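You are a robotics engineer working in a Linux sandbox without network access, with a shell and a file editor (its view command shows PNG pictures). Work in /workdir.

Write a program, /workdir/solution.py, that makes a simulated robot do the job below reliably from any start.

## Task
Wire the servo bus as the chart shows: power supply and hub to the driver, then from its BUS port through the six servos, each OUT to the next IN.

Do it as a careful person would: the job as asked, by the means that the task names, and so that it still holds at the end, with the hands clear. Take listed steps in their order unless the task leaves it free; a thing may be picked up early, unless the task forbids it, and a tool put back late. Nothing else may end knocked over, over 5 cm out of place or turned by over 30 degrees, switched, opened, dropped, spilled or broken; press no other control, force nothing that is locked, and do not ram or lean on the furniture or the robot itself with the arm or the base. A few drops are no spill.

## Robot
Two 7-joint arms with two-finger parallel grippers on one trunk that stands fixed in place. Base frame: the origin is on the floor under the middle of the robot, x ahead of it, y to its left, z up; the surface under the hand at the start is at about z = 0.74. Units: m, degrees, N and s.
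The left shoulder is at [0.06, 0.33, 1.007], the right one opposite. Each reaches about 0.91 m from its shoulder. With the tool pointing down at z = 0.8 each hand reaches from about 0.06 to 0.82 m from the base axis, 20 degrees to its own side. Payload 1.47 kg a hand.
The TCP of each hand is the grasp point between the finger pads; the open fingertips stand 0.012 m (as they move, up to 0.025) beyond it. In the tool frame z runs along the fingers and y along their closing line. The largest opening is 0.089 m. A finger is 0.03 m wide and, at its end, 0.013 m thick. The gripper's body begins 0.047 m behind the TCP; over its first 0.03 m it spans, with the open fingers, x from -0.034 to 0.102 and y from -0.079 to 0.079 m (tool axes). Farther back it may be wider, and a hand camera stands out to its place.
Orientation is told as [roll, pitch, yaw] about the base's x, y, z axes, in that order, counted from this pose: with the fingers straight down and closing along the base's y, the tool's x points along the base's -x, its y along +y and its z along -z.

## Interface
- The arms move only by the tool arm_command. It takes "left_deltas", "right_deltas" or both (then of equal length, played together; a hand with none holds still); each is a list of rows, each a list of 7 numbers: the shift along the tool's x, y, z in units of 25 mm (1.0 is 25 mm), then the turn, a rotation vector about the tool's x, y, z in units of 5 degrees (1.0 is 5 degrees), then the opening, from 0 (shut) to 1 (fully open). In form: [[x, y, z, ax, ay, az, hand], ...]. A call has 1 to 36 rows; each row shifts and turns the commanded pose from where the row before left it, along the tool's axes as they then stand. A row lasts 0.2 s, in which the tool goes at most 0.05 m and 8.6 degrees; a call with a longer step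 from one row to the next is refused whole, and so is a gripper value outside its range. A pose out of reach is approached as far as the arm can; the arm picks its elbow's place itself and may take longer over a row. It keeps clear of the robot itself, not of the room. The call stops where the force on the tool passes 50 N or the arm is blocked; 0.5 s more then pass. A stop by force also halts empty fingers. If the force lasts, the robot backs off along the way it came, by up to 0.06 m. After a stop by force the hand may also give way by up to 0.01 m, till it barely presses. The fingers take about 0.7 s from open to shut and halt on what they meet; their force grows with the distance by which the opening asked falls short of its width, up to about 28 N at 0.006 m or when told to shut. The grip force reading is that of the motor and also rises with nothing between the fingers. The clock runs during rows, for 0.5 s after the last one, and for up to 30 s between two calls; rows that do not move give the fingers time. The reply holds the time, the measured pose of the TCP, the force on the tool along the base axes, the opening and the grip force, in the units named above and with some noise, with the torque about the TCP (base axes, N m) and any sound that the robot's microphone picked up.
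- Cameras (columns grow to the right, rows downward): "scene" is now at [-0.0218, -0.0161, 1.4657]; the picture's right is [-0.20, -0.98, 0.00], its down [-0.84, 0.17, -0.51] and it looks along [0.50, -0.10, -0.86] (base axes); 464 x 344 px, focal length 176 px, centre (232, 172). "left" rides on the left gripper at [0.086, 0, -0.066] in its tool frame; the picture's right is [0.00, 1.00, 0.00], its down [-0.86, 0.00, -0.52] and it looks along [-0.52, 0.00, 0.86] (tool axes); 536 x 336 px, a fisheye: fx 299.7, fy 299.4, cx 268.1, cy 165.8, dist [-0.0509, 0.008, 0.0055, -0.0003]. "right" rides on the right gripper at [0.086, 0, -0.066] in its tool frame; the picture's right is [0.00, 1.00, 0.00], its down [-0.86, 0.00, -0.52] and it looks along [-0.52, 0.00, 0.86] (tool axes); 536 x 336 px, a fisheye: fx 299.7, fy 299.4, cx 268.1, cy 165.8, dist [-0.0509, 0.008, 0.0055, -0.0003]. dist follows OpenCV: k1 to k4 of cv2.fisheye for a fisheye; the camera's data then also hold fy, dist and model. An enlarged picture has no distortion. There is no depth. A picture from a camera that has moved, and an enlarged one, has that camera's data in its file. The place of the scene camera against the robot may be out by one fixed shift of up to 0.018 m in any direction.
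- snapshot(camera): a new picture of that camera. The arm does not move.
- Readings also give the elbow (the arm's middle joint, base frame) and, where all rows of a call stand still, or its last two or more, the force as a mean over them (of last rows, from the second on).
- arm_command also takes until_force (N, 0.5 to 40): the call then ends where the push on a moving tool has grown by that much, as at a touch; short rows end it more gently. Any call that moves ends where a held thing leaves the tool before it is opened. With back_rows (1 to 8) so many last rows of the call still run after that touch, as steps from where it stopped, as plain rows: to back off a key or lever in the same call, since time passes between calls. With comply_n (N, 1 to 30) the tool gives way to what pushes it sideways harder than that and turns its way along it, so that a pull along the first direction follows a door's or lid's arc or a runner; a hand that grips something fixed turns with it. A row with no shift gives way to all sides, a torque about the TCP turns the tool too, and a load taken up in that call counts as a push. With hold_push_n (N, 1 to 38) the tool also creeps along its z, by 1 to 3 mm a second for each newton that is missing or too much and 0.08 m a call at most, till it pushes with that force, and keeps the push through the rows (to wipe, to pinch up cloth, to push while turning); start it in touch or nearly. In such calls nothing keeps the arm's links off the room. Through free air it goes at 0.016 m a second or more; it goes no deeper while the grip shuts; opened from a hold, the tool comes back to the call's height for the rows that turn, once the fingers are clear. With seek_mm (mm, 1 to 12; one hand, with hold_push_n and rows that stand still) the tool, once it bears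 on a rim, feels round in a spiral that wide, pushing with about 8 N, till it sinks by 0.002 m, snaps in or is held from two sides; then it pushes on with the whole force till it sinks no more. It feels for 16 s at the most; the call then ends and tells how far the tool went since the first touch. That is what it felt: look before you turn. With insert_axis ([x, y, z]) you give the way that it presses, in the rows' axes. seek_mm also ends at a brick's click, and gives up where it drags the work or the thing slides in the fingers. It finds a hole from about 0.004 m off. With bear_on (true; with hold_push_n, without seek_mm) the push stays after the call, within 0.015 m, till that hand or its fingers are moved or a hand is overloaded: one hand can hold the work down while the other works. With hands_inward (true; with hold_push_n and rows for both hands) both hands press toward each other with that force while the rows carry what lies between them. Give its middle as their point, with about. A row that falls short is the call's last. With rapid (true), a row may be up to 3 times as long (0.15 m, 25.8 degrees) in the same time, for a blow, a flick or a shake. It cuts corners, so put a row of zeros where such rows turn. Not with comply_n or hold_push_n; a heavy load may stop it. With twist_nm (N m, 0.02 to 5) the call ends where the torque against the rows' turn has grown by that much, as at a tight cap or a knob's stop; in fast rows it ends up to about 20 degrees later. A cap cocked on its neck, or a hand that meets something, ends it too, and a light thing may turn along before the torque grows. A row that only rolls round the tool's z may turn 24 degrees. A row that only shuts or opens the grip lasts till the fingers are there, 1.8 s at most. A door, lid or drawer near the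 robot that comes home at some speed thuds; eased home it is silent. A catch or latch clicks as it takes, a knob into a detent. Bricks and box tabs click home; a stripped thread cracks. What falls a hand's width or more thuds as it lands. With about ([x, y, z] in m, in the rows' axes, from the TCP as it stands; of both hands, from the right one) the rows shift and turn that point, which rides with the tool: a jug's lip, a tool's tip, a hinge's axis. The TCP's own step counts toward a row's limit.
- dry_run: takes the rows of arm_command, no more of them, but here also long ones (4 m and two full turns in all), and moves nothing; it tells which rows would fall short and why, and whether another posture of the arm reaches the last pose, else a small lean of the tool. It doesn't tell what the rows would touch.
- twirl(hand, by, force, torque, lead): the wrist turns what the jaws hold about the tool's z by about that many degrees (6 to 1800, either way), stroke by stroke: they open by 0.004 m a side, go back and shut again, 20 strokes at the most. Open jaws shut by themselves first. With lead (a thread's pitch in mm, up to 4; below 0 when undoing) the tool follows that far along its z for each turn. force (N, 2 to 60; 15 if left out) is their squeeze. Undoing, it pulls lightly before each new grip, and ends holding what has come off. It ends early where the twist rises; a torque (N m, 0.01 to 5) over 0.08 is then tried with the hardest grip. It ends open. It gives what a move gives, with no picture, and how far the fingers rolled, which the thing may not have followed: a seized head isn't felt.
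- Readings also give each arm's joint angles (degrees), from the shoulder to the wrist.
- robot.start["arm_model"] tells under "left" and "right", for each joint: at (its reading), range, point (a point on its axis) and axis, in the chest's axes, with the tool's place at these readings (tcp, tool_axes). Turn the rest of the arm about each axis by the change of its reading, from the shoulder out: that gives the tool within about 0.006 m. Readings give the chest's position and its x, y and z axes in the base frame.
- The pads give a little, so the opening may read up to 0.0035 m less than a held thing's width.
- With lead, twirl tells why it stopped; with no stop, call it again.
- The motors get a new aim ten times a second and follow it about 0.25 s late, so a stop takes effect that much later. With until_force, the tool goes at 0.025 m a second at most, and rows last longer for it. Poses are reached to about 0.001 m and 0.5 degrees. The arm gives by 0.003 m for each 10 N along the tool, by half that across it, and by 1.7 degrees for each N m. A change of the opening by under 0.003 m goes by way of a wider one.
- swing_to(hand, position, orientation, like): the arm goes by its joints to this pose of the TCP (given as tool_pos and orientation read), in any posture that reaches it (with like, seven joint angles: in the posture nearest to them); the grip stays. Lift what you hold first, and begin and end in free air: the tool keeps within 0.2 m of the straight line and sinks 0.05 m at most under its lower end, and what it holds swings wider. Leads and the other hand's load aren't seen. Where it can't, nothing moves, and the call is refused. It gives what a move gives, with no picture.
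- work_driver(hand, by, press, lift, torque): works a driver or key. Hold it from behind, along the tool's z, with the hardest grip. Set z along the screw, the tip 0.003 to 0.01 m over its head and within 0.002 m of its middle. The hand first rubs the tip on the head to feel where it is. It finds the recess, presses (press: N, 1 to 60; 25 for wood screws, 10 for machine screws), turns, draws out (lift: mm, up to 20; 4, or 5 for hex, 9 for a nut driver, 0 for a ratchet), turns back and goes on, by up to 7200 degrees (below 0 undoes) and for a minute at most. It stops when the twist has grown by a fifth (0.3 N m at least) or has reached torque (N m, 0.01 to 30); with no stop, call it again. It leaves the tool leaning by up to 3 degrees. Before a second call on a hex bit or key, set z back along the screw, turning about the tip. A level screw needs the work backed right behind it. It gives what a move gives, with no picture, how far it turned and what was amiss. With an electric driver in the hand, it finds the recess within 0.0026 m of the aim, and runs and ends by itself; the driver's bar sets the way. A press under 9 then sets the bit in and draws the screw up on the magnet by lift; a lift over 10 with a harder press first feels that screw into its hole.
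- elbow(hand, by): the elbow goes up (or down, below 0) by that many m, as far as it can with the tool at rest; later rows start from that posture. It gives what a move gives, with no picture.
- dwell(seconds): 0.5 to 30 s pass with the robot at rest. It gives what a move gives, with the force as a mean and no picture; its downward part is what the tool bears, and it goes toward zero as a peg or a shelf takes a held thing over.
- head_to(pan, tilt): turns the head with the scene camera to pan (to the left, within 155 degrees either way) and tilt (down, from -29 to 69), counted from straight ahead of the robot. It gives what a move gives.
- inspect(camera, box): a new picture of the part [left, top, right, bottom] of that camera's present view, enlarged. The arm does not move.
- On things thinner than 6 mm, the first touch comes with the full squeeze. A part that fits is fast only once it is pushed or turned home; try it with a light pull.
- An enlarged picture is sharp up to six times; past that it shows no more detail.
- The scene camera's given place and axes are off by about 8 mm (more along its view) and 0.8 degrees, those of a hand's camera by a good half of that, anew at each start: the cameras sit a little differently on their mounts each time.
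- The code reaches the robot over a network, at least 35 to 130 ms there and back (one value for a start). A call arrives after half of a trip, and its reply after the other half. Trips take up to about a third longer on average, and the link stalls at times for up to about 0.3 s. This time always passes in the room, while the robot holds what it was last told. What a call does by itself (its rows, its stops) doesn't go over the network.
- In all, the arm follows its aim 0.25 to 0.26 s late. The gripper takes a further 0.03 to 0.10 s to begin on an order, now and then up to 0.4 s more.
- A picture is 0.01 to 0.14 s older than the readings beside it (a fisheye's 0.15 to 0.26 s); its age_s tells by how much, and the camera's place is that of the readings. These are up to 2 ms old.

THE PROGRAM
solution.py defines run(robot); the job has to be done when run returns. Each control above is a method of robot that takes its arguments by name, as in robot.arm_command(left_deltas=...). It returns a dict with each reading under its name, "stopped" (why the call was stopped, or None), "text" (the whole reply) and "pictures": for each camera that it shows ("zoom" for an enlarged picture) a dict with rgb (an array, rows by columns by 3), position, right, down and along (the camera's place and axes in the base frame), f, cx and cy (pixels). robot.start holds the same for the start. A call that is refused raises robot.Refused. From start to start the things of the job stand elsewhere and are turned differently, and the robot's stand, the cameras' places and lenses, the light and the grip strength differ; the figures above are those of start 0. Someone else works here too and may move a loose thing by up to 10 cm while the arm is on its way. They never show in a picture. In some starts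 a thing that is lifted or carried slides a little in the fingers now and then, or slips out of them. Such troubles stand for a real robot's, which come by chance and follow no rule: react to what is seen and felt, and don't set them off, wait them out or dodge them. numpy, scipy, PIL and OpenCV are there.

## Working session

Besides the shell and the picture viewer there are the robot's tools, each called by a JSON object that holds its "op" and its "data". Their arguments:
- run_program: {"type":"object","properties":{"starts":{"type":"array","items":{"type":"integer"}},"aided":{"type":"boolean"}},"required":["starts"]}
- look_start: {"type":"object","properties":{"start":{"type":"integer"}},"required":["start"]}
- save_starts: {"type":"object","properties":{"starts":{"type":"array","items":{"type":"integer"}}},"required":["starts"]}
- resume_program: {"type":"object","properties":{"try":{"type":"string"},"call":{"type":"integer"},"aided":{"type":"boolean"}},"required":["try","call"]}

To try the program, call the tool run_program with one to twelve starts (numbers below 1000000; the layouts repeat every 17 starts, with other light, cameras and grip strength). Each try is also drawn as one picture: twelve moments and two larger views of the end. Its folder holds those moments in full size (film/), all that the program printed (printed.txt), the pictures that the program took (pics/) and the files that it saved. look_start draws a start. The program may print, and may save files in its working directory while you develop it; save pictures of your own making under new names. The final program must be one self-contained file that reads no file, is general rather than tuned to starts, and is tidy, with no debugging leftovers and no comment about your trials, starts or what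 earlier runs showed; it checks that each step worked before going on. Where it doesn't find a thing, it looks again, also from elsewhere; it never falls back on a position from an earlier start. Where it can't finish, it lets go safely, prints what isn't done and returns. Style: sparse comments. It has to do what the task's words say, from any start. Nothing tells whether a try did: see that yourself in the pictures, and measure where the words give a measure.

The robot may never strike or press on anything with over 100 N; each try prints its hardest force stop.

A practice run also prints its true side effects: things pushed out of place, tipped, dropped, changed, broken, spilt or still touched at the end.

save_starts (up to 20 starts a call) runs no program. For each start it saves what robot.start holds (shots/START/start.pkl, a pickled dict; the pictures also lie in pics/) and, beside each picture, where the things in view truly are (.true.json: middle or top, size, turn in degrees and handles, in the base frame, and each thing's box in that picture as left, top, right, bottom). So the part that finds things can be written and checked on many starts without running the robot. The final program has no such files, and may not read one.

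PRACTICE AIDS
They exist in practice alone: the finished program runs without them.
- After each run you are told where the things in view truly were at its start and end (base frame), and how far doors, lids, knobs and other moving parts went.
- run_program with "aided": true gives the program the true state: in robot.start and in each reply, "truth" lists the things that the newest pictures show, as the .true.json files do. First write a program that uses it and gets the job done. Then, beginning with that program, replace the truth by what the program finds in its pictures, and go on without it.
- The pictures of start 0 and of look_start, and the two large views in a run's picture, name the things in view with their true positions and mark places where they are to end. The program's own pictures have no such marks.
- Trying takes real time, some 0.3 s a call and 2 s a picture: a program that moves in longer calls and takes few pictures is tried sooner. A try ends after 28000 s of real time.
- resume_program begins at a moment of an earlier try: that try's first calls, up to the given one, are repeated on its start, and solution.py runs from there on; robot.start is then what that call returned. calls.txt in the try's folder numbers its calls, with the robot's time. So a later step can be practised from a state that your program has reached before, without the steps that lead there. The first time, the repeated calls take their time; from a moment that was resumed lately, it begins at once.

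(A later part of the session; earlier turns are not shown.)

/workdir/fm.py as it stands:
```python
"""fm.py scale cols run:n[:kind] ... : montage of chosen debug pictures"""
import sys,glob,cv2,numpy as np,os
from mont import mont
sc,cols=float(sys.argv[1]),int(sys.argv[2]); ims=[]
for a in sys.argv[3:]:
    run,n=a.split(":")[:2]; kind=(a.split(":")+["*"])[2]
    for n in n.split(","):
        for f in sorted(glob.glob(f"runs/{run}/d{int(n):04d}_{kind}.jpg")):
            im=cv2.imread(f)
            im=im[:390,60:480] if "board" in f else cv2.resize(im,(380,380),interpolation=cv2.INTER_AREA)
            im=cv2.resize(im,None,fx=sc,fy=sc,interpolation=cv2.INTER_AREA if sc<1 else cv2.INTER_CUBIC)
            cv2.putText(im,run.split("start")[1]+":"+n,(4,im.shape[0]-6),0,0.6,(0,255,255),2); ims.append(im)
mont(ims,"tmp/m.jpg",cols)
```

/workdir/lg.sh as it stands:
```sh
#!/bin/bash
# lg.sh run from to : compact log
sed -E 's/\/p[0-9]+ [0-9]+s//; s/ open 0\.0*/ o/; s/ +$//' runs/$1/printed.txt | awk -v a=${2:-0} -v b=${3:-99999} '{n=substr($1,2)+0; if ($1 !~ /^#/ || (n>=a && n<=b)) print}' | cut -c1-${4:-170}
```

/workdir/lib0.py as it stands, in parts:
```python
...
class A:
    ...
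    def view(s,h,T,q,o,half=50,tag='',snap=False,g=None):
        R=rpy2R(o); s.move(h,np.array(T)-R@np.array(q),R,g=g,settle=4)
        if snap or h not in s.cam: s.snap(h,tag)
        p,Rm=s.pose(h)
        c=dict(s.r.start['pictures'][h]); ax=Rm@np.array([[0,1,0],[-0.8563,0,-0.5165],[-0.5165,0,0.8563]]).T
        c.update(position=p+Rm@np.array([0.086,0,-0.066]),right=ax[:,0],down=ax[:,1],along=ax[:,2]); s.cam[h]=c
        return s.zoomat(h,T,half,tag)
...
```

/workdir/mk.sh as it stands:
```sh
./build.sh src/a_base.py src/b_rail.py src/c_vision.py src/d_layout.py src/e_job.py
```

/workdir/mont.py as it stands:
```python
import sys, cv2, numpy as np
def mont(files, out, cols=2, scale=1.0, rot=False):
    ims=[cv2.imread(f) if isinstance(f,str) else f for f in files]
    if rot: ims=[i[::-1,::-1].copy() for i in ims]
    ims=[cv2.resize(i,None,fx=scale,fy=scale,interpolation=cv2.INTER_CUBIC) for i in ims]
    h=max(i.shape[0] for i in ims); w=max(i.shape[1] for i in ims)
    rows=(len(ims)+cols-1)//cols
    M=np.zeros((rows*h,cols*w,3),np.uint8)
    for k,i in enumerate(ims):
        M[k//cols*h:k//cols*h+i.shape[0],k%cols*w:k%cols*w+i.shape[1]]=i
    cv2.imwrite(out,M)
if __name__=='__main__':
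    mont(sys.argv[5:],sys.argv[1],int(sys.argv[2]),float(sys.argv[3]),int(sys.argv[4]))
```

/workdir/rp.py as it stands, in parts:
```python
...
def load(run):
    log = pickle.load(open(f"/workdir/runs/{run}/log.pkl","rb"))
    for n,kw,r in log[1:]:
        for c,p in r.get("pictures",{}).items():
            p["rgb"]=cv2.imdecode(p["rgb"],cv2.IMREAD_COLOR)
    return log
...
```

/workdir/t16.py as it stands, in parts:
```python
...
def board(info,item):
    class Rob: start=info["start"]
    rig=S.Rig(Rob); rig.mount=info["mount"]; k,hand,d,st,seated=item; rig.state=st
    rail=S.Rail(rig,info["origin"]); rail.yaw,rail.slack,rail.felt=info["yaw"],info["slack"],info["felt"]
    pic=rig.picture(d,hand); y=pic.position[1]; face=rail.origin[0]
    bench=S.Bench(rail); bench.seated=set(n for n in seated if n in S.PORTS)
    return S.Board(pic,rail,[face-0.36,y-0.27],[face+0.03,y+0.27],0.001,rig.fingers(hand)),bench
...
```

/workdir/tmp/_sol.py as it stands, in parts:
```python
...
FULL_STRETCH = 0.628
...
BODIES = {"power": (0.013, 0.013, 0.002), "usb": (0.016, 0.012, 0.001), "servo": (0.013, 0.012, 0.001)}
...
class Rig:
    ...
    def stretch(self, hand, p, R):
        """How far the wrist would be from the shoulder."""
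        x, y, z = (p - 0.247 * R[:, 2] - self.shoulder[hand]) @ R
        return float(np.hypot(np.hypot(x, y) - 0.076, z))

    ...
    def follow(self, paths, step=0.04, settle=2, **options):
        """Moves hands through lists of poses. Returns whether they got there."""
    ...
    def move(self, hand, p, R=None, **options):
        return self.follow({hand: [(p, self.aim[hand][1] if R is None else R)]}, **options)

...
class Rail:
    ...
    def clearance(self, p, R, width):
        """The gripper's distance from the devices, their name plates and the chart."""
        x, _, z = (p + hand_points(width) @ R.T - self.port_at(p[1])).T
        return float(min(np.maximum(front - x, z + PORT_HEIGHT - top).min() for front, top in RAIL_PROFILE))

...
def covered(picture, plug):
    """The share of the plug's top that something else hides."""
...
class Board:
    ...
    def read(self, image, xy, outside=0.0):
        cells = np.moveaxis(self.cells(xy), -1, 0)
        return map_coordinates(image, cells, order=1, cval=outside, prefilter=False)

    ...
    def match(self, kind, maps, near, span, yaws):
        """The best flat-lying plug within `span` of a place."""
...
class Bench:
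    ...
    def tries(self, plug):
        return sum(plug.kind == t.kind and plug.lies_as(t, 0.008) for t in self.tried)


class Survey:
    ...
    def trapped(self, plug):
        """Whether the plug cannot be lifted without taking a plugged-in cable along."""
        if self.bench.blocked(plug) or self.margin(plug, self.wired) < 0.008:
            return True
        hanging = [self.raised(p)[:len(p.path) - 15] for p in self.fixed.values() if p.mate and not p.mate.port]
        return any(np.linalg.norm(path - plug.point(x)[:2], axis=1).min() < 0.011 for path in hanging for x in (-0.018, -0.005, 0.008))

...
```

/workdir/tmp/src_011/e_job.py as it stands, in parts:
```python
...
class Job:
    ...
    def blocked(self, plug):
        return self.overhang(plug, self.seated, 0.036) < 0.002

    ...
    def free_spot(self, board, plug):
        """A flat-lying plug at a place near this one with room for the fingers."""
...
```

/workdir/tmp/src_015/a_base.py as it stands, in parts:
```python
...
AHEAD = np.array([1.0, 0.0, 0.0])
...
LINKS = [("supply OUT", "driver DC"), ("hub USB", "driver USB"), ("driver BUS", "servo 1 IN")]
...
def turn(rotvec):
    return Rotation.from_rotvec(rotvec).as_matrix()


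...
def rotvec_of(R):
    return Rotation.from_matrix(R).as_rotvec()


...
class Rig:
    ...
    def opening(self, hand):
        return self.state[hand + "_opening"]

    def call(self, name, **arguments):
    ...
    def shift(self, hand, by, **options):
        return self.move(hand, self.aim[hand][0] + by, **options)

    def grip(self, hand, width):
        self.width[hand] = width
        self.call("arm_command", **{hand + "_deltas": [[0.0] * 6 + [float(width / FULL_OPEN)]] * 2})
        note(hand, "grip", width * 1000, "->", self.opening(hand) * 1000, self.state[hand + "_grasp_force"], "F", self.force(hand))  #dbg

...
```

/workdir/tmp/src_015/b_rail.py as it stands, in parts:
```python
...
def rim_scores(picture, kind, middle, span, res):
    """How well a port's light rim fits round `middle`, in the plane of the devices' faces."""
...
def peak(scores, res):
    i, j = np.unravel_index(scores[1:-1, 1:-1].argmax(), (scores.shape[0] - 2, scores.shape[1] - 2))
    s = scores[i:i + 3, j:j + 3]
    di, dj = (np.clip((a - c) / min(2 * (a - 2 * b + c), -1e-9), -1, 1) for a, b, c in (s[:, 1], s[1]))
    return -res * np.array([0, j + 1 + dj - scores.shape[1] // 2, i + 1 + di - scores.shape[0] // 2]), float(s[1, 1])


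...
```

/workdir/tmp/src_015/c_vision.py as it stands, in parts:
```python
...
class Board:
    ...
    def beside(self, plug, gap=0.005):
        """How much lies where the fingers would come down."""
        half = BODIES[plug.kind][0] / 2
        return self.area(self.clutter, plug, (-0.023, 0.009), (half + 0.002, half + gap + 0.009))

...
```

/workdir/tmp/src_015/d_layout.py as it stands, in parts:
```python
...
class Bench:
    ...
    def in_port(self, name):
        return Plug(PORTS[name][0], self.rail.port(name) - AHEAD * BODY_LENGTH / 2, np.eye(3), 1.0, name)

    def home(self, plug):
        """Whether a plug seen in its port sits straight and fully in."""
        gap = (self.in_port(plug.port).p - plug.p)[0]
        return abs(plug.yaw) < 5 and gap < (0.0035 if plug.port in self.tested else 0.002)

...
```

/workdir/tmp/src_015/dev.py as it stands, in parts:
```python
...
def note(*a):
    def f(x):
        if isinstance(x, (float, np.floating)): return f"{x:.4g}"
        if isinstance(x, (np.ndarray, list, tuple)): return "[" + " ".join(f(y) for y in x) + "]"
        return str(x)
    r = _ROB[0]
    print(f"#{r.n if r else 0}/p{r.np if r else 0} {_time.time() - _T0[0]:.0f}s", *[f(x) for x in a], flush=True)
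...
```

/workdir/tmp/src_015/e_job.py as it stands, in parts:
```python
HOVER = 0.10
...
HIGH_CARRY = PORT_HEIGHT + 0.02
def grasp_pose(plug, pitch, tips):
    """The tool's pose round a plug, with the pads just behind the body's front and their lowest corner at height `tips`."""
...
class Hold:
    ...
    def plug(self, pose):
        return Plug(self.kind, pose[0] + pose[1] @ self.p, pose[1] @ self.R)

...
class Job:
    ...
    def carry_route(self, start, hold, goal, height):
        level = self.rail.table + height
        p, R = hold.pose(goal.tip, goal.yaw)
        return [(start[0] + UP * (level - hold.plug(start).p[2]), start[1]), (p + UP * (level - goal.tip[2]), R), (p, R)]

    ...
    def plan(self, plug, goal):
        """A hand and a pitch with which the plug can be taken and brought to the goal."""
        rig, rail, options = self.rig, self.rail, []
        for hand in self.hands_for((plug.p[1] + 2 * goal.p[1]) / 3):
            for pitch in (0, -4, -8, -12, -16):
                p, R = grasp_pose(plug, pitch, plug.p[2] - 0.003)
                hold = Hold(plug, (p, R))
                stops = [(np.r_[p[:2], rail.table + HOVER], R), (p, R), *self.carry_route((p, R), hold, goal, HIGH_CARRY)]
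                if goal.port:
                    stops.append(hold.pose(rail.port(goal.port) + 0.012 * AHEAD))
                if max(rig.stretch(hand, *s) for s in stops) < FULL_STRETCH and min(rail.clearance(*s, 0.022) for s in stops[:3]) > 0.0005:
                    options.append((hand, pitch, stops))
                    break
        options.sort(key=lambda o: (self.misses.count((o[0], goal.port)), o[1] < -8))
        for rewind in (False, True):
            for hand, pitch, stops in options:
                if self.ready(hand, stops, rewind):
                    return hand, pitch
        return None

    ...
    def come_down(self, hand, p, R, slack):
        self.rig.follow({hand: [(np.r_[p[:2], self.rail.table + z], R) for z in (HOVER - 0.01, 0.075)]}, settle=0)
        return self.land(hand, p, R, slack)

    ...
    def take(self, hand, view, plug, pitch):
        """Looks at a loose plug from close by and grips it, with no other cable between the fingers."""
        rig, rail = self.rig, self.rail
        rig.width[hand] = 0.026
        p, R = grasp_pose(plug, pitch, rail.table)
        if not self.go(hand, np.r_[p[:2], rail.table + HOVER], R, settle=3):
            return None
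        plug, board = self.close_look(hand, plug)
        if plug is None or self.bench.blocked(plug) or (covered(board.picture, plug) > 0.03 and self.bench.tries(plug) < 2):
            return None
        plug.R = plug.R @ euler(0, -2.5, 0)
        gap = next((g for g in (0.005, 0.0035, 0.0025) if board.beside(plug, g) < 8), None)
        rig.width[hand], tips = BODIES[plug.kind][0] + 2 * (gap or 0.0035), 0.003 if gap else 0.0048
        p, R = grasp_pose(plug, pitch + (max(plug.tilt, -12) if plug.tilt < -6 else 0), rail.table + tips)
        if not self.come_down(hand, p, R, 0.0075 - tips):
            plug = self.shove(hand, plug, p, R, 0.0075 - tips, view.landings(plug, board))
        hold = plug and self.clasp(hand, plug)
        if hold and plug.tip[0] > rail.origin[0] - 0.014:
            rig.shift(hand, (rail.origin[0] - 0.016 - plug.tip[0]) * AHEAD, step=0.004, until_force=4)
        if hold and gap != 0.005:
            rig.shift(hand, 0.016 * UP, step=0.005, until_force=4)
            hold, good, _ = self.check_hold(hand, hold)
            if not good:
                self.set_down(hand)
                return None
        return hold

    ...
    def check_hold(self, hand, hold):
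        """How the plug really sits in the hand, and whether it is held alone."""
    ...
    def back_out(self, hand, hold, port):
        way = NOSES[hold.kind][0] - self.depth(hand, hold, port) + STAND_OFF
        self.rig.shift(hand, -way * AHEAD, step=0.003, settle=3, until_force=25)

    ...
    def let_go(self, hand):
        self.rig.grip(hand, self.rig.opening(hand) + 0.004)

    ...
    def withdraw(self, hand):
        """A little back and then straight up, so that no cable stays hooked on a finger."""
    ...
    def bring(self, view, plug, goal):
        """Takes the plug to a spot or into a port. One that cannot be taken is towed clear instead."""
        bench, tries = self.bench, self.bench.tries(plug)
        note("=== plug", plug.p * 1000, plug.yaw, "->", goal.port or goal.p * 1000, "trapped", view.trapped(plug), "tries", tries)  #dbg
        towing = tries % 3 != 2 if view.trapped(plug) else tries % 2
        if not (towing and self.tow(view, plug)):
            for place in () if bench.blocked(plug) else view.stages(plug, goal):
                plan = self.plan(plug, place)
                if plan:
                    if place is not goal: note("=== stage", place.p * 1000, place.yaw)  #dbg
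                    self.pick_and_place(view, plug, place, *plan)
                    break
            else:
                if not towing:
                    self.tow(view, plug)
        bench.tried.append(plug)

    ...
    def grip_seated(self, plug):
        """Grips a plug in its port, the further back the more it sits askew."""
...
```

View /workdir/tmp/m.jpg

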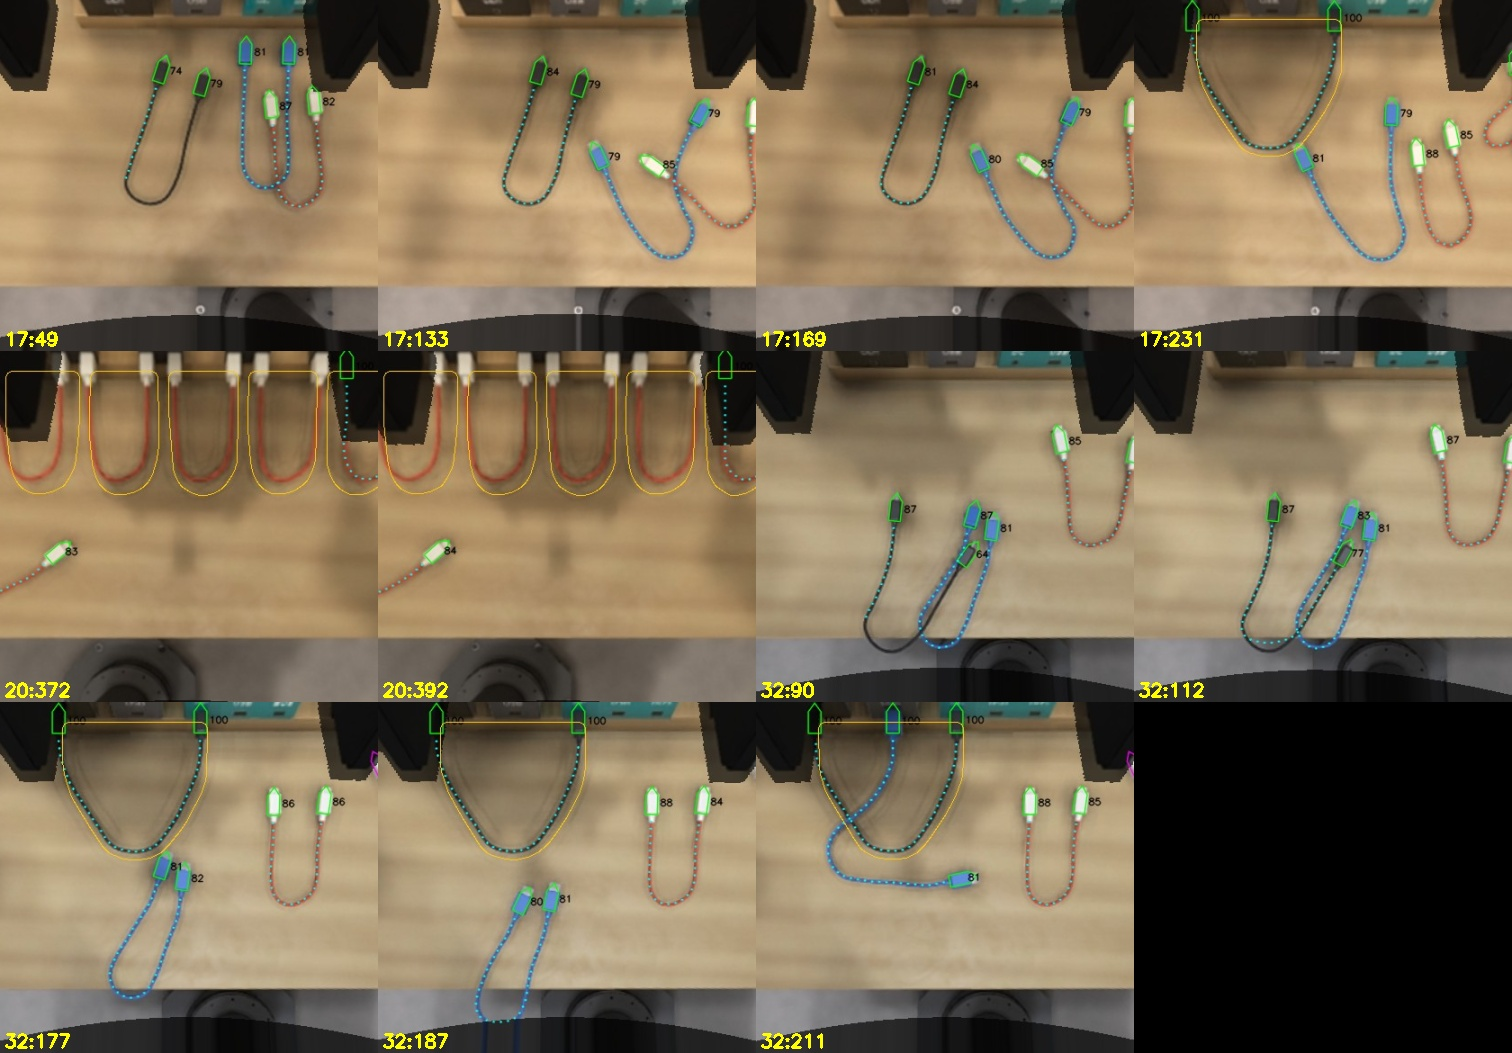

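```bash
cd /workdir && python3 fm.py 0.9 4 015_start33:162,182,207,229,434,454,480:board 015_start33:165,173,175,177:fit 015_start27:132:board; ./lg.sh 015_start33 164 181 150 | grep -v pair; ./lg.sh 015_start27 135 141 150 | grep -v pair
```

```text
#164 left at [0.6302 0.0802 0.839] [0 0 38.1] off [0.4 1.2 -1] F [0.28 -0.09 -0.46] o256
#165 close [635.1 83.55 746] 38 0.6392 fit [0.1369 -0.05408 -0.1059] [0.1424 -1.833 0.5879] 0.6045 covered 0 beside 158.6
#166 left at [0.6308 0.0792 0.8153] [0 0 38.6] off [1 0.1 0.3] F [-0.5 0.4 0.1] o194
#167 left at [0.6295 0.0785 0.7841] [0.1 0.1 38.6] off [-0.3 -0.6 14.3] F [-0.1 -0.5 0.8] o194 stopped in row 9 (left hand): the force on the tool cha
#167 LAND -0.022
#168 left at [0.6122 0.0661 0.7938] [0 0 38.6] off [-0.4 0.7 -0.3] F [0.3 0.7 0.1] o194
#169 left at [0.6132 0.0659 0.7743] [0 0 38.6] off [0.6 0.5 4.5] F [-1 -0.3 0.2] o199 stopped in row 6 (left hand): the force on the tool changed by a
#169 LAND -0.032
#170 left at [0.6049 0.059 0.7846] [0 0 38.5] off [0.1 -0.2 0.3] F [0.2 -0.5 -1.1] o198
#171 left at [0.6044 0.059 0.7723] [0 0 38.6] off [-0.4 -0.2 2.5] F [0.3 -0.4 2] o198 stopped in row 4 (left hand): the force on the tool changed by a
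#172 left at [0.6044 0.059 0.7726] [0 0 38.6] off [0 0 -0.7] F [0.26 0.14 0.86] o198
#173 left at [0.6304 0.0796 0.7727] [0 0 38.6] off [0.6 0.5 -0.4] F [0.05 -0.28 0.86] o198
#174 shoved -4.952 0.4512
#175 left at [0.6257 0.0769 0.7728] [0 0 38.6] off [-0.2 0.9 -0.2] F [0.24 0.04 0.46] o198
#176 shoved -6.477 0.4597
#177 left at [0.6205 0.0715 0.773] [0 0 38.6] off [-0.4 -0.5 0.1] F [-0.09 0.2 0.36] o198
#178 shoved -5.424 0.4651
#178 FAIL take
#179 left at [0.6215 0.0717 0.8495] [0 0.1 38.6] off [0.7 -0.2 -0.5] F [0.16 0.09 -0.03] o198
#181 left at [0.5725 0.061 1.007] [-0.2 16.1 0.2] off [-0.5 -0.2 0.4] F [-0.13 0.51 0.28] o89

#135 close [505.3 -6.8 746.3] -32 0.9291 fit [0.3133 -0.6628 -0.3192] [-0.03061 3.31 -1.954] 0.8253 covered 0 beside 1.51
#136 left at [0.494 -0.0025 0.8139] [0.1 -12.1 -33.7] off [-1.8 -1.7 -1.4] F [-2.6 0.9 0.6] o263
#137 left at [0.4939 -0.0026 0.8122] [0.1 -12.1 -33.7] off [-1.9 -1.8 41.3] F [-1.1 0.8 -0.3] o263 stopped in row 3 (left hand): the force on the tool
#137 LAND -0.012
#138 left at [0.486 0.0062 0.8227] [0.1 -12 -34.3] off [0.1 0.3 0.5] F [-0.1 0 -1.1] o263
#139 left at [0.4873 0.0058 0.7707] [0.1 -12 -34.3] off [1.4 -0.1 -0.2] F [-0.06 0.18 -0.26] o263
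#140 left at [0.4952 0.0005 0.7707] [0.1 -12.1 -34.3] off [-0.6 1.3 -0.1] F [-1.61 0.87 0.8] o263 stopped in row 5 (left hand): the force on the tool 
#140 FAIL take
#141 left at [0.4922 -0 0.7705] [0.1 -12 -34.3] off [0 -0.5 -0.2] F [-0.4 0.8 0.5] o263
```

View /workdir/tmp/m.jpg

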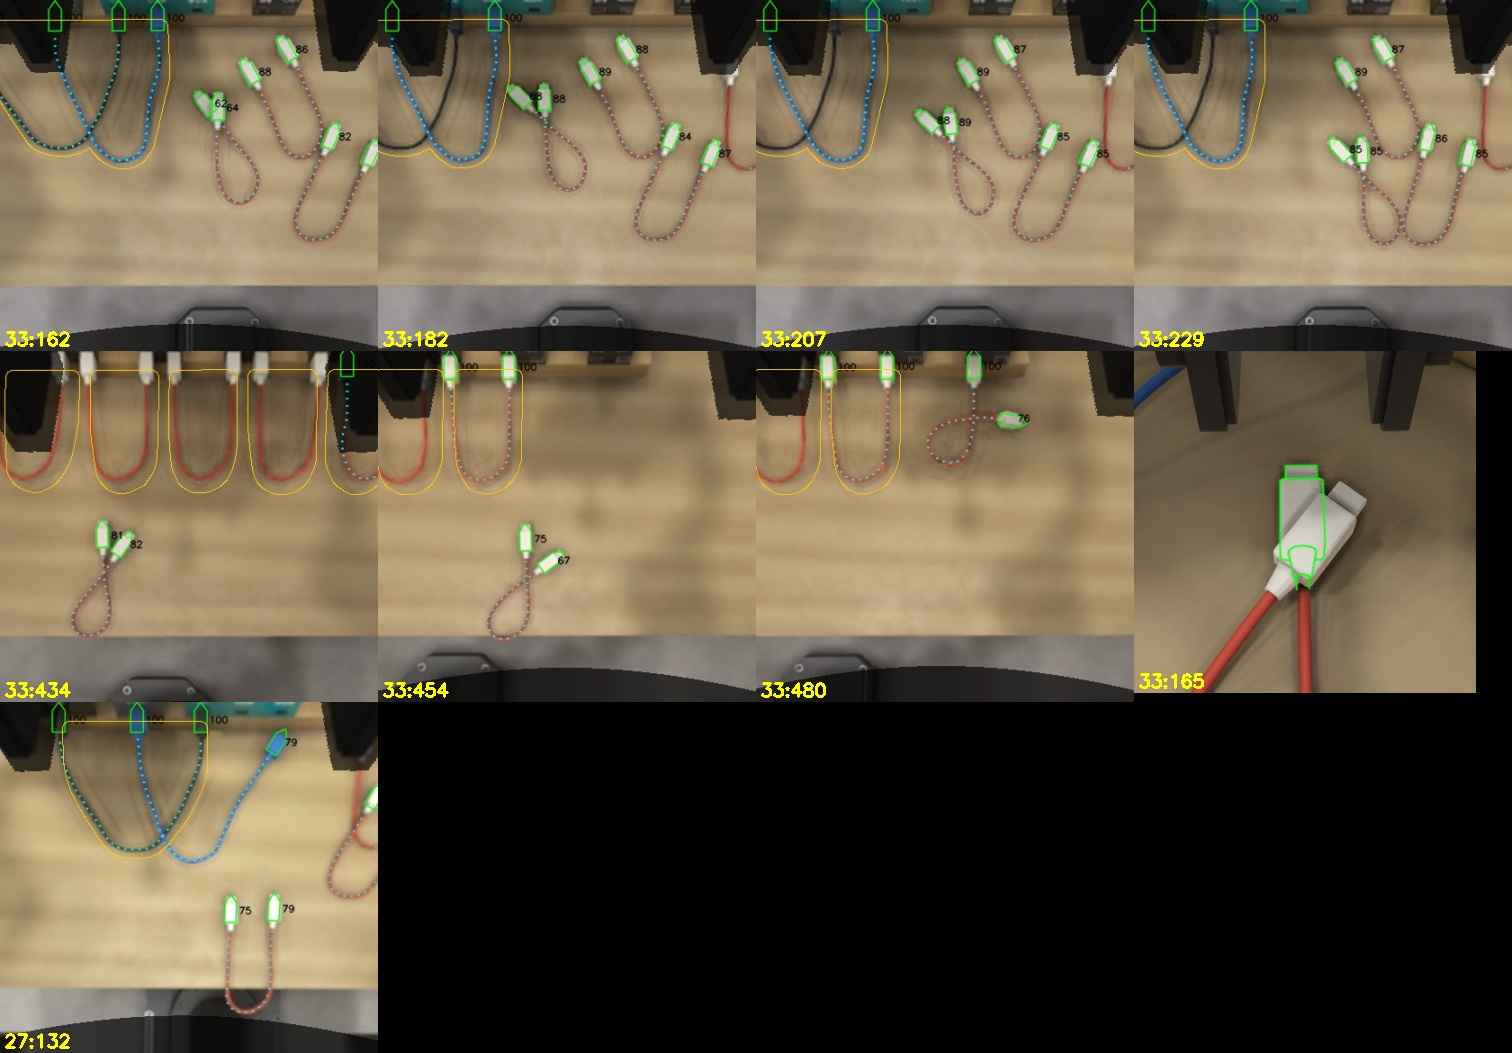

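```bash
cd /workdir && cat > st.py <<'EOF'
import re,sys,glob,pickle,numpy as np
for r in sorted(glob.glob(f"runs/{sys.argv[1]}_*")):
    T=open(r+"/printed.txt").read().split("\n"); out=[]
    for l in T:
        m=re.match(r"#(\d+)/.* hold \[(.*)\] -> \[(.*)\] tilt (\S+) (\S+) (\S+) covered (\S+)",l)
        if m:
            d=np.array(m[3].split(),float)-np.array(m[2].split(),float); dt=float(m[5])-float(m[4])
            if np.linalg.norm(d)>2.2 or abs(dt)>8 or float(m[6])<0.65: out.append(f"#{m[1]} d{d.round(1).tolist()} dt {dt:.0f} s {float(m[6]):.2f}")
        m=re.match(r"#(\d+)/.* pushed \[(.*)\] of",l)
        if m:
            d=np.array(m[2].split(),float)
            if abs(d[1])>1.5 or abs(d[2])>2.2: out.append(f"#{m[1]} push {d.round(1).tolist()}")
        m=re.match(r"#(\d+)/.* seat (.*) \[(.*)\] yaw (\S+) tilt (\S+) score (\S+)",l)
        if m and (abs(float(m[4]))>3 or float(m[3].split()[0])>2.2 or float(m[6])<0.7): out.append(f"#{m[1]} seat {m[2]} gap {float(m[3].split()[0]):.1f} yaw {float(m[4]):.0f} s {float(m[6]):.2f}")
    log=pickle.load(open(r+"/log.pkl","rb")); k=0; F=[]
    for n,kw,rep in log[1:]:
        if "refused" in rep: continue
        k+=1
        if "left_ft_force" in rep and kw.get("until_force")!=15:
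            f=max(np.linalg.norm(rep[h+"_ft_force"]) for h in ("left","right"))
            if f>6 and not(log[k-1][1].get("until_force")==15): F.append(f"#{k}:{f:.0f}N")
    print(r[5:],"; ".join(out),"|"," ".join(F[:12]))
EOF
python3 st.py 015
```

```text
015_start17  | 
015_start18  | 
015_start19  | 
015_start20  | 
015_start21  | 
015_start22 #92 push [11.6, -0.0, -2.4] | 
015_start23  | 
015_start27 #93 d[-1.9, 1.5, 0.3] dt -2 s 0.76; #124 d[-1.3, 1.9, 0.4] dt -1 s 0.79; #257 d[0.1, 0.6, -0.4] dt -8 s 0.80 | 
015_start29  | 
015_start31 #88 push [12.2, 0.2, -2.3]; #348 d[-0.9, 1.0, -2.0] dt 0 s 0.81; #449 d[-1.1, 1.0, -2.7] dt 1 s 0.80 | 
015_start32  | 
015_start33  | 
```

```bash
cd /workdir && grep -H " close " runs/01[45]_*/printed.txt | python3 -c "
import sys,re,numpy as np
L=[]
for l in sys.stdin:
    m=re.search(r'runs/(\S+)/printed.txt:#(\d+).* close \[.*?\] \S+ (\S+) fit \[.*\] (\S+) covered (\S+) beside (\S+)',l)
    L.append((float(m[4]),float(m[3]),float(m[5]),float(m[6]),m[1],m[2]))
L=[x for x in L if x[4]!='014_start12']
print(len(L),np.percentile([x[0] for x in L],[1,5,25,50]))
for x in sorted(L)[:22]: print(x)
"
```

```text
550 [0.717682 0.75925  0.8811   0.9245  ]
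(0.09036, 6.145e-18, 0.0, 7.233, '014_start15', '97')
(0.6045, 0.6392, 0.0, 158.6, '015_start33', '165')
(0.6857, 0.9185, 0.0, 0.004817, '015_start27', '52')
(0.7044, 0.9201, 0.0, 0.0272, '015_start18', '110')
(0.7056, 0.9073, 0.0, 0.4787, '015_start21', '113')
(0.7168, 0.9071, 0.0, 0.02822, '015_start18', '93')
(0.7186, 0.9081, 0.0, 0.005279, '015_start27', '87')
(0.7267, 0.8691, 0.0, 0.04492, '014_start8', '95')
(0.7271, 0.8709, 0.0, 0.000612, '014_start10', '157')
(0.7281, 0.9201, 0.0, 0.6937, '015_start17', '202')
(0.7323, 0.7511, 0.0, 0.02891, '014_start2', '130')
(0.7339, 0.9024, 0.0, 0.0275, '015_start23', '78')
(0.7354, 0.8711, 0.0, 0.01155, '014_start13', '78')
(0.7364, 0.8615, 0.0, 0.001281, '014_start14', '95')
(0.7367, 0.9205, 0.0, 0.005692, '015_start33', '113')
(0.7378, 0.8775, 0.0, 0.0371, '014_start8', '78')
(0.74, 0.9203, 0.0, 0.1926, '015_start23', '96')
(0.7425, 0.7618, 0.0, 0.04965, '014_start10', '175')
(0.7428, 0.7681, 0.0, 0.000773, '014_start13', '96')
(0.7428, 0.8602, 0.0, 0.6422, '014_start9', '97')
(0.7457, 0.8864, 0.0, 2.696, '015_start21', '96')
(0.7498, 0.8595, 0.0, 0.8928, '014_start14', '78')
```

```bash
cd /workdir && grep -h " rim \[" runs/01[45]_*/printed.txt | awk '{print $NF}' | sort -g | awk '{a[NR]=$1} END{print NR, a[1],a[2],a[3],a[4],a[5],a[8],a[12],a[int(NR/2)]}'
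python3 - <<'EOF'
p='src/e_job.py'; s=open(p).read()
def rep(a,b):
    global s
    assert s.count(a)==1,(s.count(a),a)
    s=s.replace(a,b)
rep('''        self.rig.follow({hand: [(np.r_[p[:2], self.rail.table + z], R) for z in (HOVER - 0.01, 0.075)]}, settle=0)
''','''        self.rig.move(hand, np.r_[p[:2], self.rail.table + HOVER - 0.008], R, settle=1)
''')
rep('''                if max(rig.stretch(hand, *s) for s in stops) < FULL_STRETCH and min(rail.clearance(*s, 0.022) for s in stops[:3]) > 0.0005:
''','''                clearance = min(rail.clearance(*s, BODIES[plug.kind][0] + 0.009) for s in stops[:3])
                if max(rig.stretch(hand, *s) for s in stops) < FULL_STRETCH and clearance > 0.0005:
''')
rep('''        if plug is None or self.bench.blocked(plug) or (covered(board.picture, plug) > 0.03 and self.bench.tries(plug) < 2):
            return None
''','''        if plug is None or self.bench.blocked(plug):
            return None
        if (covered(board.picture, plug) > 0.03 or plug.score < 0.65) and self.bench.tries(plug) < 2:
            return None
''')
rep('''        towing = tries % 3 != 2 if view.trapped(plug) else tries % 2
''','''        for other in view.loose:
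            if np.linalg.norm(other.p - plug.p) < 0.025 and bench.tries(other) < tries and not view.trapped(other):
                return self.bring(view, other, view.free_spot(other))
        towing = tries % 3 != 2 if view.trapped(plug) else tries % 2
''')
open(p,'w').write(s)
EOF
sed -n '/def insert/,/def let_go/p' src/e_job.py; sed -n '/def take/,/def holding/p' src/e_job.py
```

```text
383 0.2225 0.287 0.3083 0.3422 0.3533 0.387 0.5137 0.8254
    def insert(self, hand, hold, name):
        """Brings the plug from before its port home, aiming by the port's rim."""
        rig, rail = self.rig, self.rail
        for attempt in range(3):
            hold, good, picture = self.check_hold(hand, hold)
            if not good:
                return False
            offset, sure = peak(rim_scores(picture, hold.kind, rail.port(name), 0.0035, 1e-4), 1e-4)
            note("rim", offset * 1000, sure)  #dbg
            port = rail.port(name) + (offset if sure > 0.45 else 0)
            p, R = hold.pose(port - 0.004 * AHEAD)
            rig.move(hand, p + 0.5 * (rig.aim[hand][0] - rig.pose(hand)[0]), R, step=0.004, settle=1, until_force=8)
            if self.push_home(hand, hold, port, seek=attempt > 0) or attempt == 2 and self.stands_pull(hand, hold, port):
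                return True
            self.back_out(hand, hold, port)
            rig.move(hand, *hold.pose(port - STAND_OFF * AHEAD), step=0.005, settle=3, until_force=8)
        return False

    def let_go(self, hand):
    def take(self, hand, view, plug, pitch):
        """Looks at a loose plug from close by and grips it, with no other cable between the fingers."""
        rig, rail = self.rig, self.rail
        rig.width[hand] = 0.026
        p, R = grasp_pose(plug, pitch, rail.table)
        if not self.go(hand, np.r_[p[:2], rail.table + HOVER], R, settle=3):
            return None
        plug, board = self.close_look(hand, plug)
        if plug is None or self.bench.blocked(plug):
            return None
        if (covered(board.picture, plug) > 0.03 or plug.score < 0.65) and self.bench.tries(plug) < 2:
            return None
        plug.R = plug.R @ euler(0, -2.5, 0)
        gap = next((g for g in (0.005, 0.0035, 0.0025) if board.beside(plug, g) < 8), None)
        rig.width[hand], tips = BODIES[plug.kind][0] + 2 * (gap or 0.0035), 0.003 if gap else 0.0048
        p, R = grasp_pose(plug, pitch + (max(plug.tilt, -12) if plug.tilt < -6 else 0), rail.table + tips)
        if not self.come_down(hand, p, R, 0.0075 - tips):
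            plug = self.shove(hand, plug, p, R, 0.0075 - tips, view.landings(plug, board))
        hold = plug and self.clasp(hand, plug)
        if hold and plug.tip[0] > rail.origin[0] - 0.014:
            rig.shift(hand, (rail.origin[0] - 0.016 - plug.tip[0]) * AHEAD, step=0.004, until_force=4)
        if hold and gap != 0.005:
            rig.shift(hand, 0.016 * UP, step=0.005, until_force=4)
            hold, good, _ = self.check_hold(hand, hold)
            if not good:
                self.set_down(hand)
                return None
        return hold

    def holding(self, hand, kind):
```

```bash
cd /workdir && L=$(grep -H " rim \[" runs/01[45]_*/printed.txt | awk '$NF<0.55{print}' | sed -E 's/runs\/(.*)\/printed.txt:#([0-9]+).* (\S+)$/\1:\2:fit/'); echo $L; grep -H " rim \[" runs/01[45]_*/printed.txt | awk '$NF<0.55{print}' | cut -c6-110; python3 fm.py 0.6 6 $L
```

```text
014_start10:164:fit 014_start10:386:fit 014_start14:314:fit 014_start15:128:fit 014_start16:226:fit 014_start16:284:fit 014_start3:219:fit 014_start3:409:fit 014_start8:205:fit 014_start9:235:fit 015_start18:221:fit 015_start27:257:fit 015_start31:206:fit 015_start31:252:fit 015_start31:288:fit 015_start31:497:fit 015_start33:294:fit 015_start33:314:fit 015_start33:499:fit
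014_start10/printed.txt:#164/p21 251s rim [-0 0.191 0.4134] 0.5336
014_start10/printed.txt:#386/p57 1040s rim [-0 0.02354 -0.3825] 0.4237
014_start14/printed.txt:#314/p47 945s rim [-0 0.5598 0.3586] 0.3422
014_start15/printed.txt:#128/p31 331s rim [-0 0.2067 -0.2048] 0.5377
014_start16/printed.txt:#226/p45 624s rim [-0 -0.06182 -0.5469] 0.3808
014_start16/printed.txt:#284/p55 853s rim [-0 0.4412 0.4611] 0.3533
014_start3/printed.txt:#219/p44 626s rim [-0 0.1421 0.1691] 0.5455
014_start3/printed.txt:#409/p76 1276s rim [-0 -0.755 -0.212] 0.5283
014_start8/printed.txt:#205/p42 597s rim [-0 0.1571 -0.1148] 0.387
014_start9/printed.txt:#235/p47 667s rim [-0 0.2302 0.3825] 0.5228
015_start18/printed.txt:#221/p43 590s rim [-0 0.09922 0.3811] 0.4881
015_start27/printed.txt:#257/p48 708s rim [-0 0.1894 0.2913] 0.3083
015_start31/printed.txt:#206/p41 530s rim [-0 0.2968 0.3745] 0.4587
015_start31/printed.txt:#252/p48 667s rim [-0 -0.01628 -0.1992] 0.287
015_start31/printed.txt:#288/p55 788s rim [-0 0.3421 0.5431] 0.3719
015_start31/printed.txt:#497/p89 1402s rim [-0 0.1822 -0.3299] 0.5219
015_start33/printed.txt:#294/p58 781s rim [-0 -0.152 -0.2581] 0.5137
015_start33/printed.txt:#314/p62 846s rim [-0 0.1339 0.838] 0.5184
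015_start33/printed.txt:#499/p97 1377s rim [-0 -0.04393 1.979] 0.2225
```

View /workdir/tmp/m.jpg

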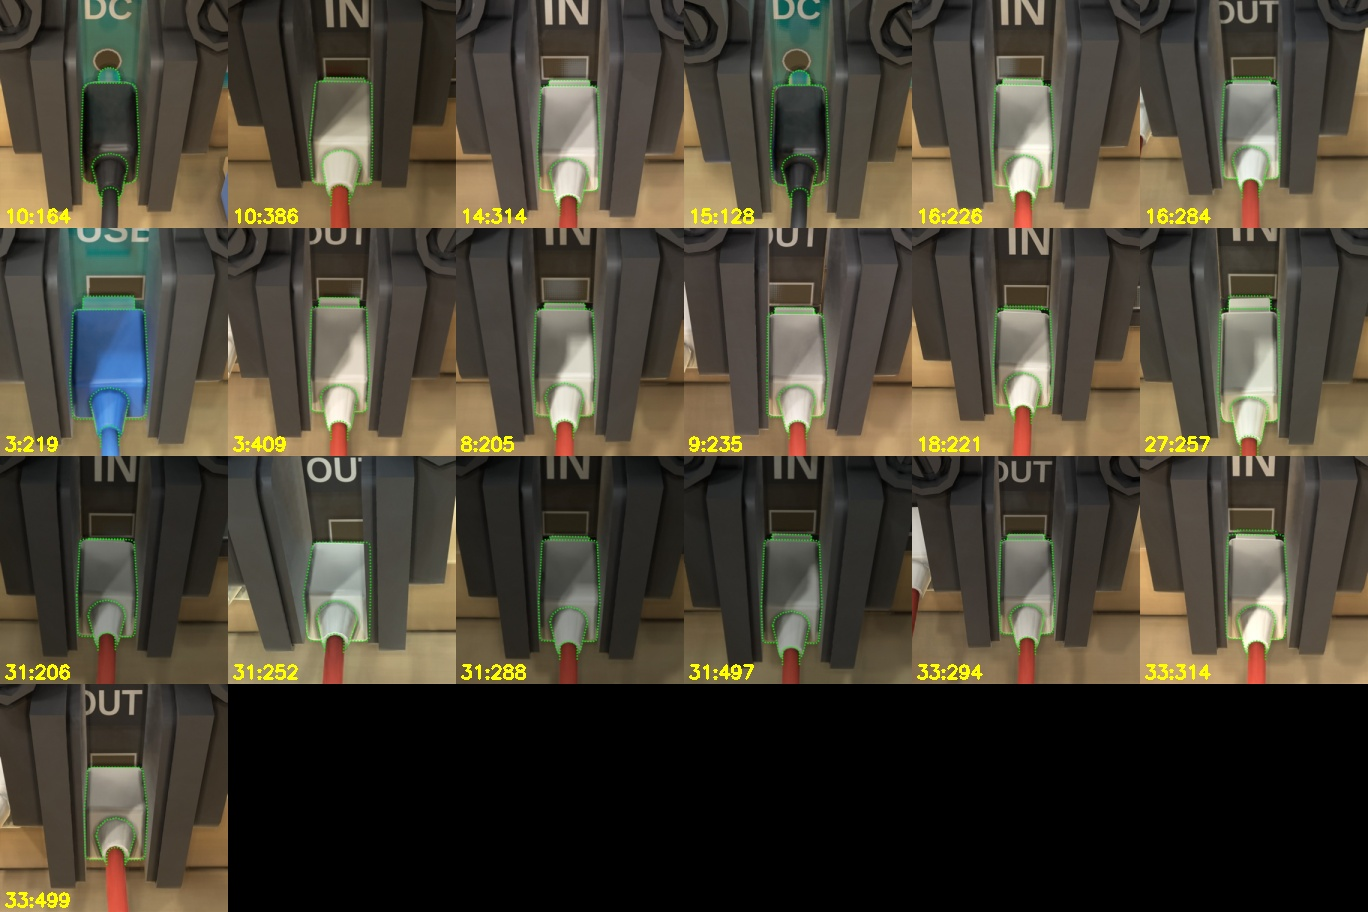

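```bash
cd /workdir && python3 - <<'EOF'
p='src/e_job.py'; s=open(p).read()
def rep(a,b):
    global s
    assert s.count(a)==1,(s.count(a),a)
    s=s.replace(a,b)
rep('''    def insert(self, hand, hold, name):
        """Brings the plug from before its port home, aiming by the port's rim."""
        rig, rail = self.rig, self.rail
        for attempt in range(3):
            hold, good, picture = self.check_hold(hand, hold)
            if not good:
                return False
            offset, sure = peak(rim_scores(picture, hold.kind, rail.port(name), 0.0035, 1e-4), 1e-4)
            note("rim", offset * 1000, sure)  #dbg
            port = rail.port(name) + (offset if sure > 0.45 else 0)
''','''    def sight(self, hand, hold, name):
        """How the plug sits in the hand, None if badly, and where the port's rim is. Steps back if the plug hides the rim."""
        port = self.rail.port(name)
        for look in range(3):
            if look:
                self.rig.shift(hand, -0.005 * AHEAD, step=0.005, settle=3, until_force=8)
            hold, good, picture = self.check_hold(hand, hold)
            offset, sure = peak(rim_scores(picture, hold.kind, port, 0.0035, 1e-4), 1e-4)
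            note("rim", offset * 1000, sure)  #dbg
            if sure > 0.45 or not good:
                return hold if good else None, port + offset
        return hold, port

    def insert(self, hand, hold, name):
        """Brings the plug from before its port home."""
        rig = self.rig
        for attempt in range(3):
            hold, port = self.sight(hand, hold, name)
            if not hold:
                break
''')
rep('''        gap = next((g for g in (0.005, 0.0035, 0.0025) if board.beside(plug, g) < 8), None)
        rig.width[hand], tips = BODIES[plug.kind][0] + 2 * (gap or 0.0035), 0.003 if gap else 0.0048
        p, R = grasp_pose(plug, pitch + (max(plug.tilt, -12) if plug.tilt < -6 else 0), rail.table + tips)
''','''        pitch += max(plug.tilt, -12) if plug.tilt < -6 else 0
        width, low = BODIES[plug.kind][0], grasp_pose(plug, pitch, rail.table + 0.003)
        gap = next((g for g in (0.005, 0.0035, 0.0025) if board.beside(plug, g) < 8 and rail.clearance(*low, width + 2 * g) > 0), None)
        rig.width[hand], tips = width + 2 * (gap or 0.0035), 0.003 if gap else 0.0048
        p, R = grasp_pose(plug, pitch, rail.table + tips)
''')
open(p,'w').write(s)
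EOF
cat > src/stress.py <<'EOF'


_RNG = [None]
def _rng(job):
    if _RNG[0] is None:
        _RNG[0] = np.random.default_rng(int(abs(job.rail.origin[0] * 1e7)) % 100000)
        job._pull_after = LINKS[_RNG[0].integers(2, 8)]
    return _RNG[0]
_carry, _wire = Job.carry, Job.wire
def _carry2(self, hand, hold, goal, height=HIGH_CARRY):
    r, rig = _rng(self), self.rig
    if rig.opening(hand) > 0.006 and r.random() < 0.14:
        up, across, last = self.carry_route(rig.aim[hand], hold, goal, height); t = min(r.uniform(0, 1.25), 1)
        mid = (up[0] + t * (across[0] - up[0]), up[1] @ turn(t * rotvec_of(up[1].T @ across[1])))
        rig.follow({hand: [up, mid]}, step=0.005, settle=0, until_force=4)
        note("=== INJECT drop", round(t, 2))
        rig.grip(hand, 0.03); rig.call("dwell", seconds=1.0); rig.grip(hand, 0.0)
        return False
    return _carry(self, hand, hold, goal, height)
def _wire2(self, link):
    _wire(self, link); r = _rng(self)
    if link == self._pull_after:
        self._pull_after = None
        name = sorted(self.bench.seated)[r.integers(len(self.bench.seated))]
        note("=== INJECT pull", name)
        hand, hold = self.grip_seated(self.bench.in_port(name))
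        if hold:
            self.back_out(hand, hold, self.rail.port(name)); self.let_go(hand); self.withdraw(hand); self.view = None
Job.carry, Job.wire = _carry2, _wire2
EOF
cat src/a_base.py src/b_rail.py src/c_vision.py src/d_layout.py src/e_job.py src/dev.py src/stress.py > solution.py; python3 -c "import solution"; rm -rf tmp/src_016; cp -r src tmp/src_016
```

```text
(no output)
```

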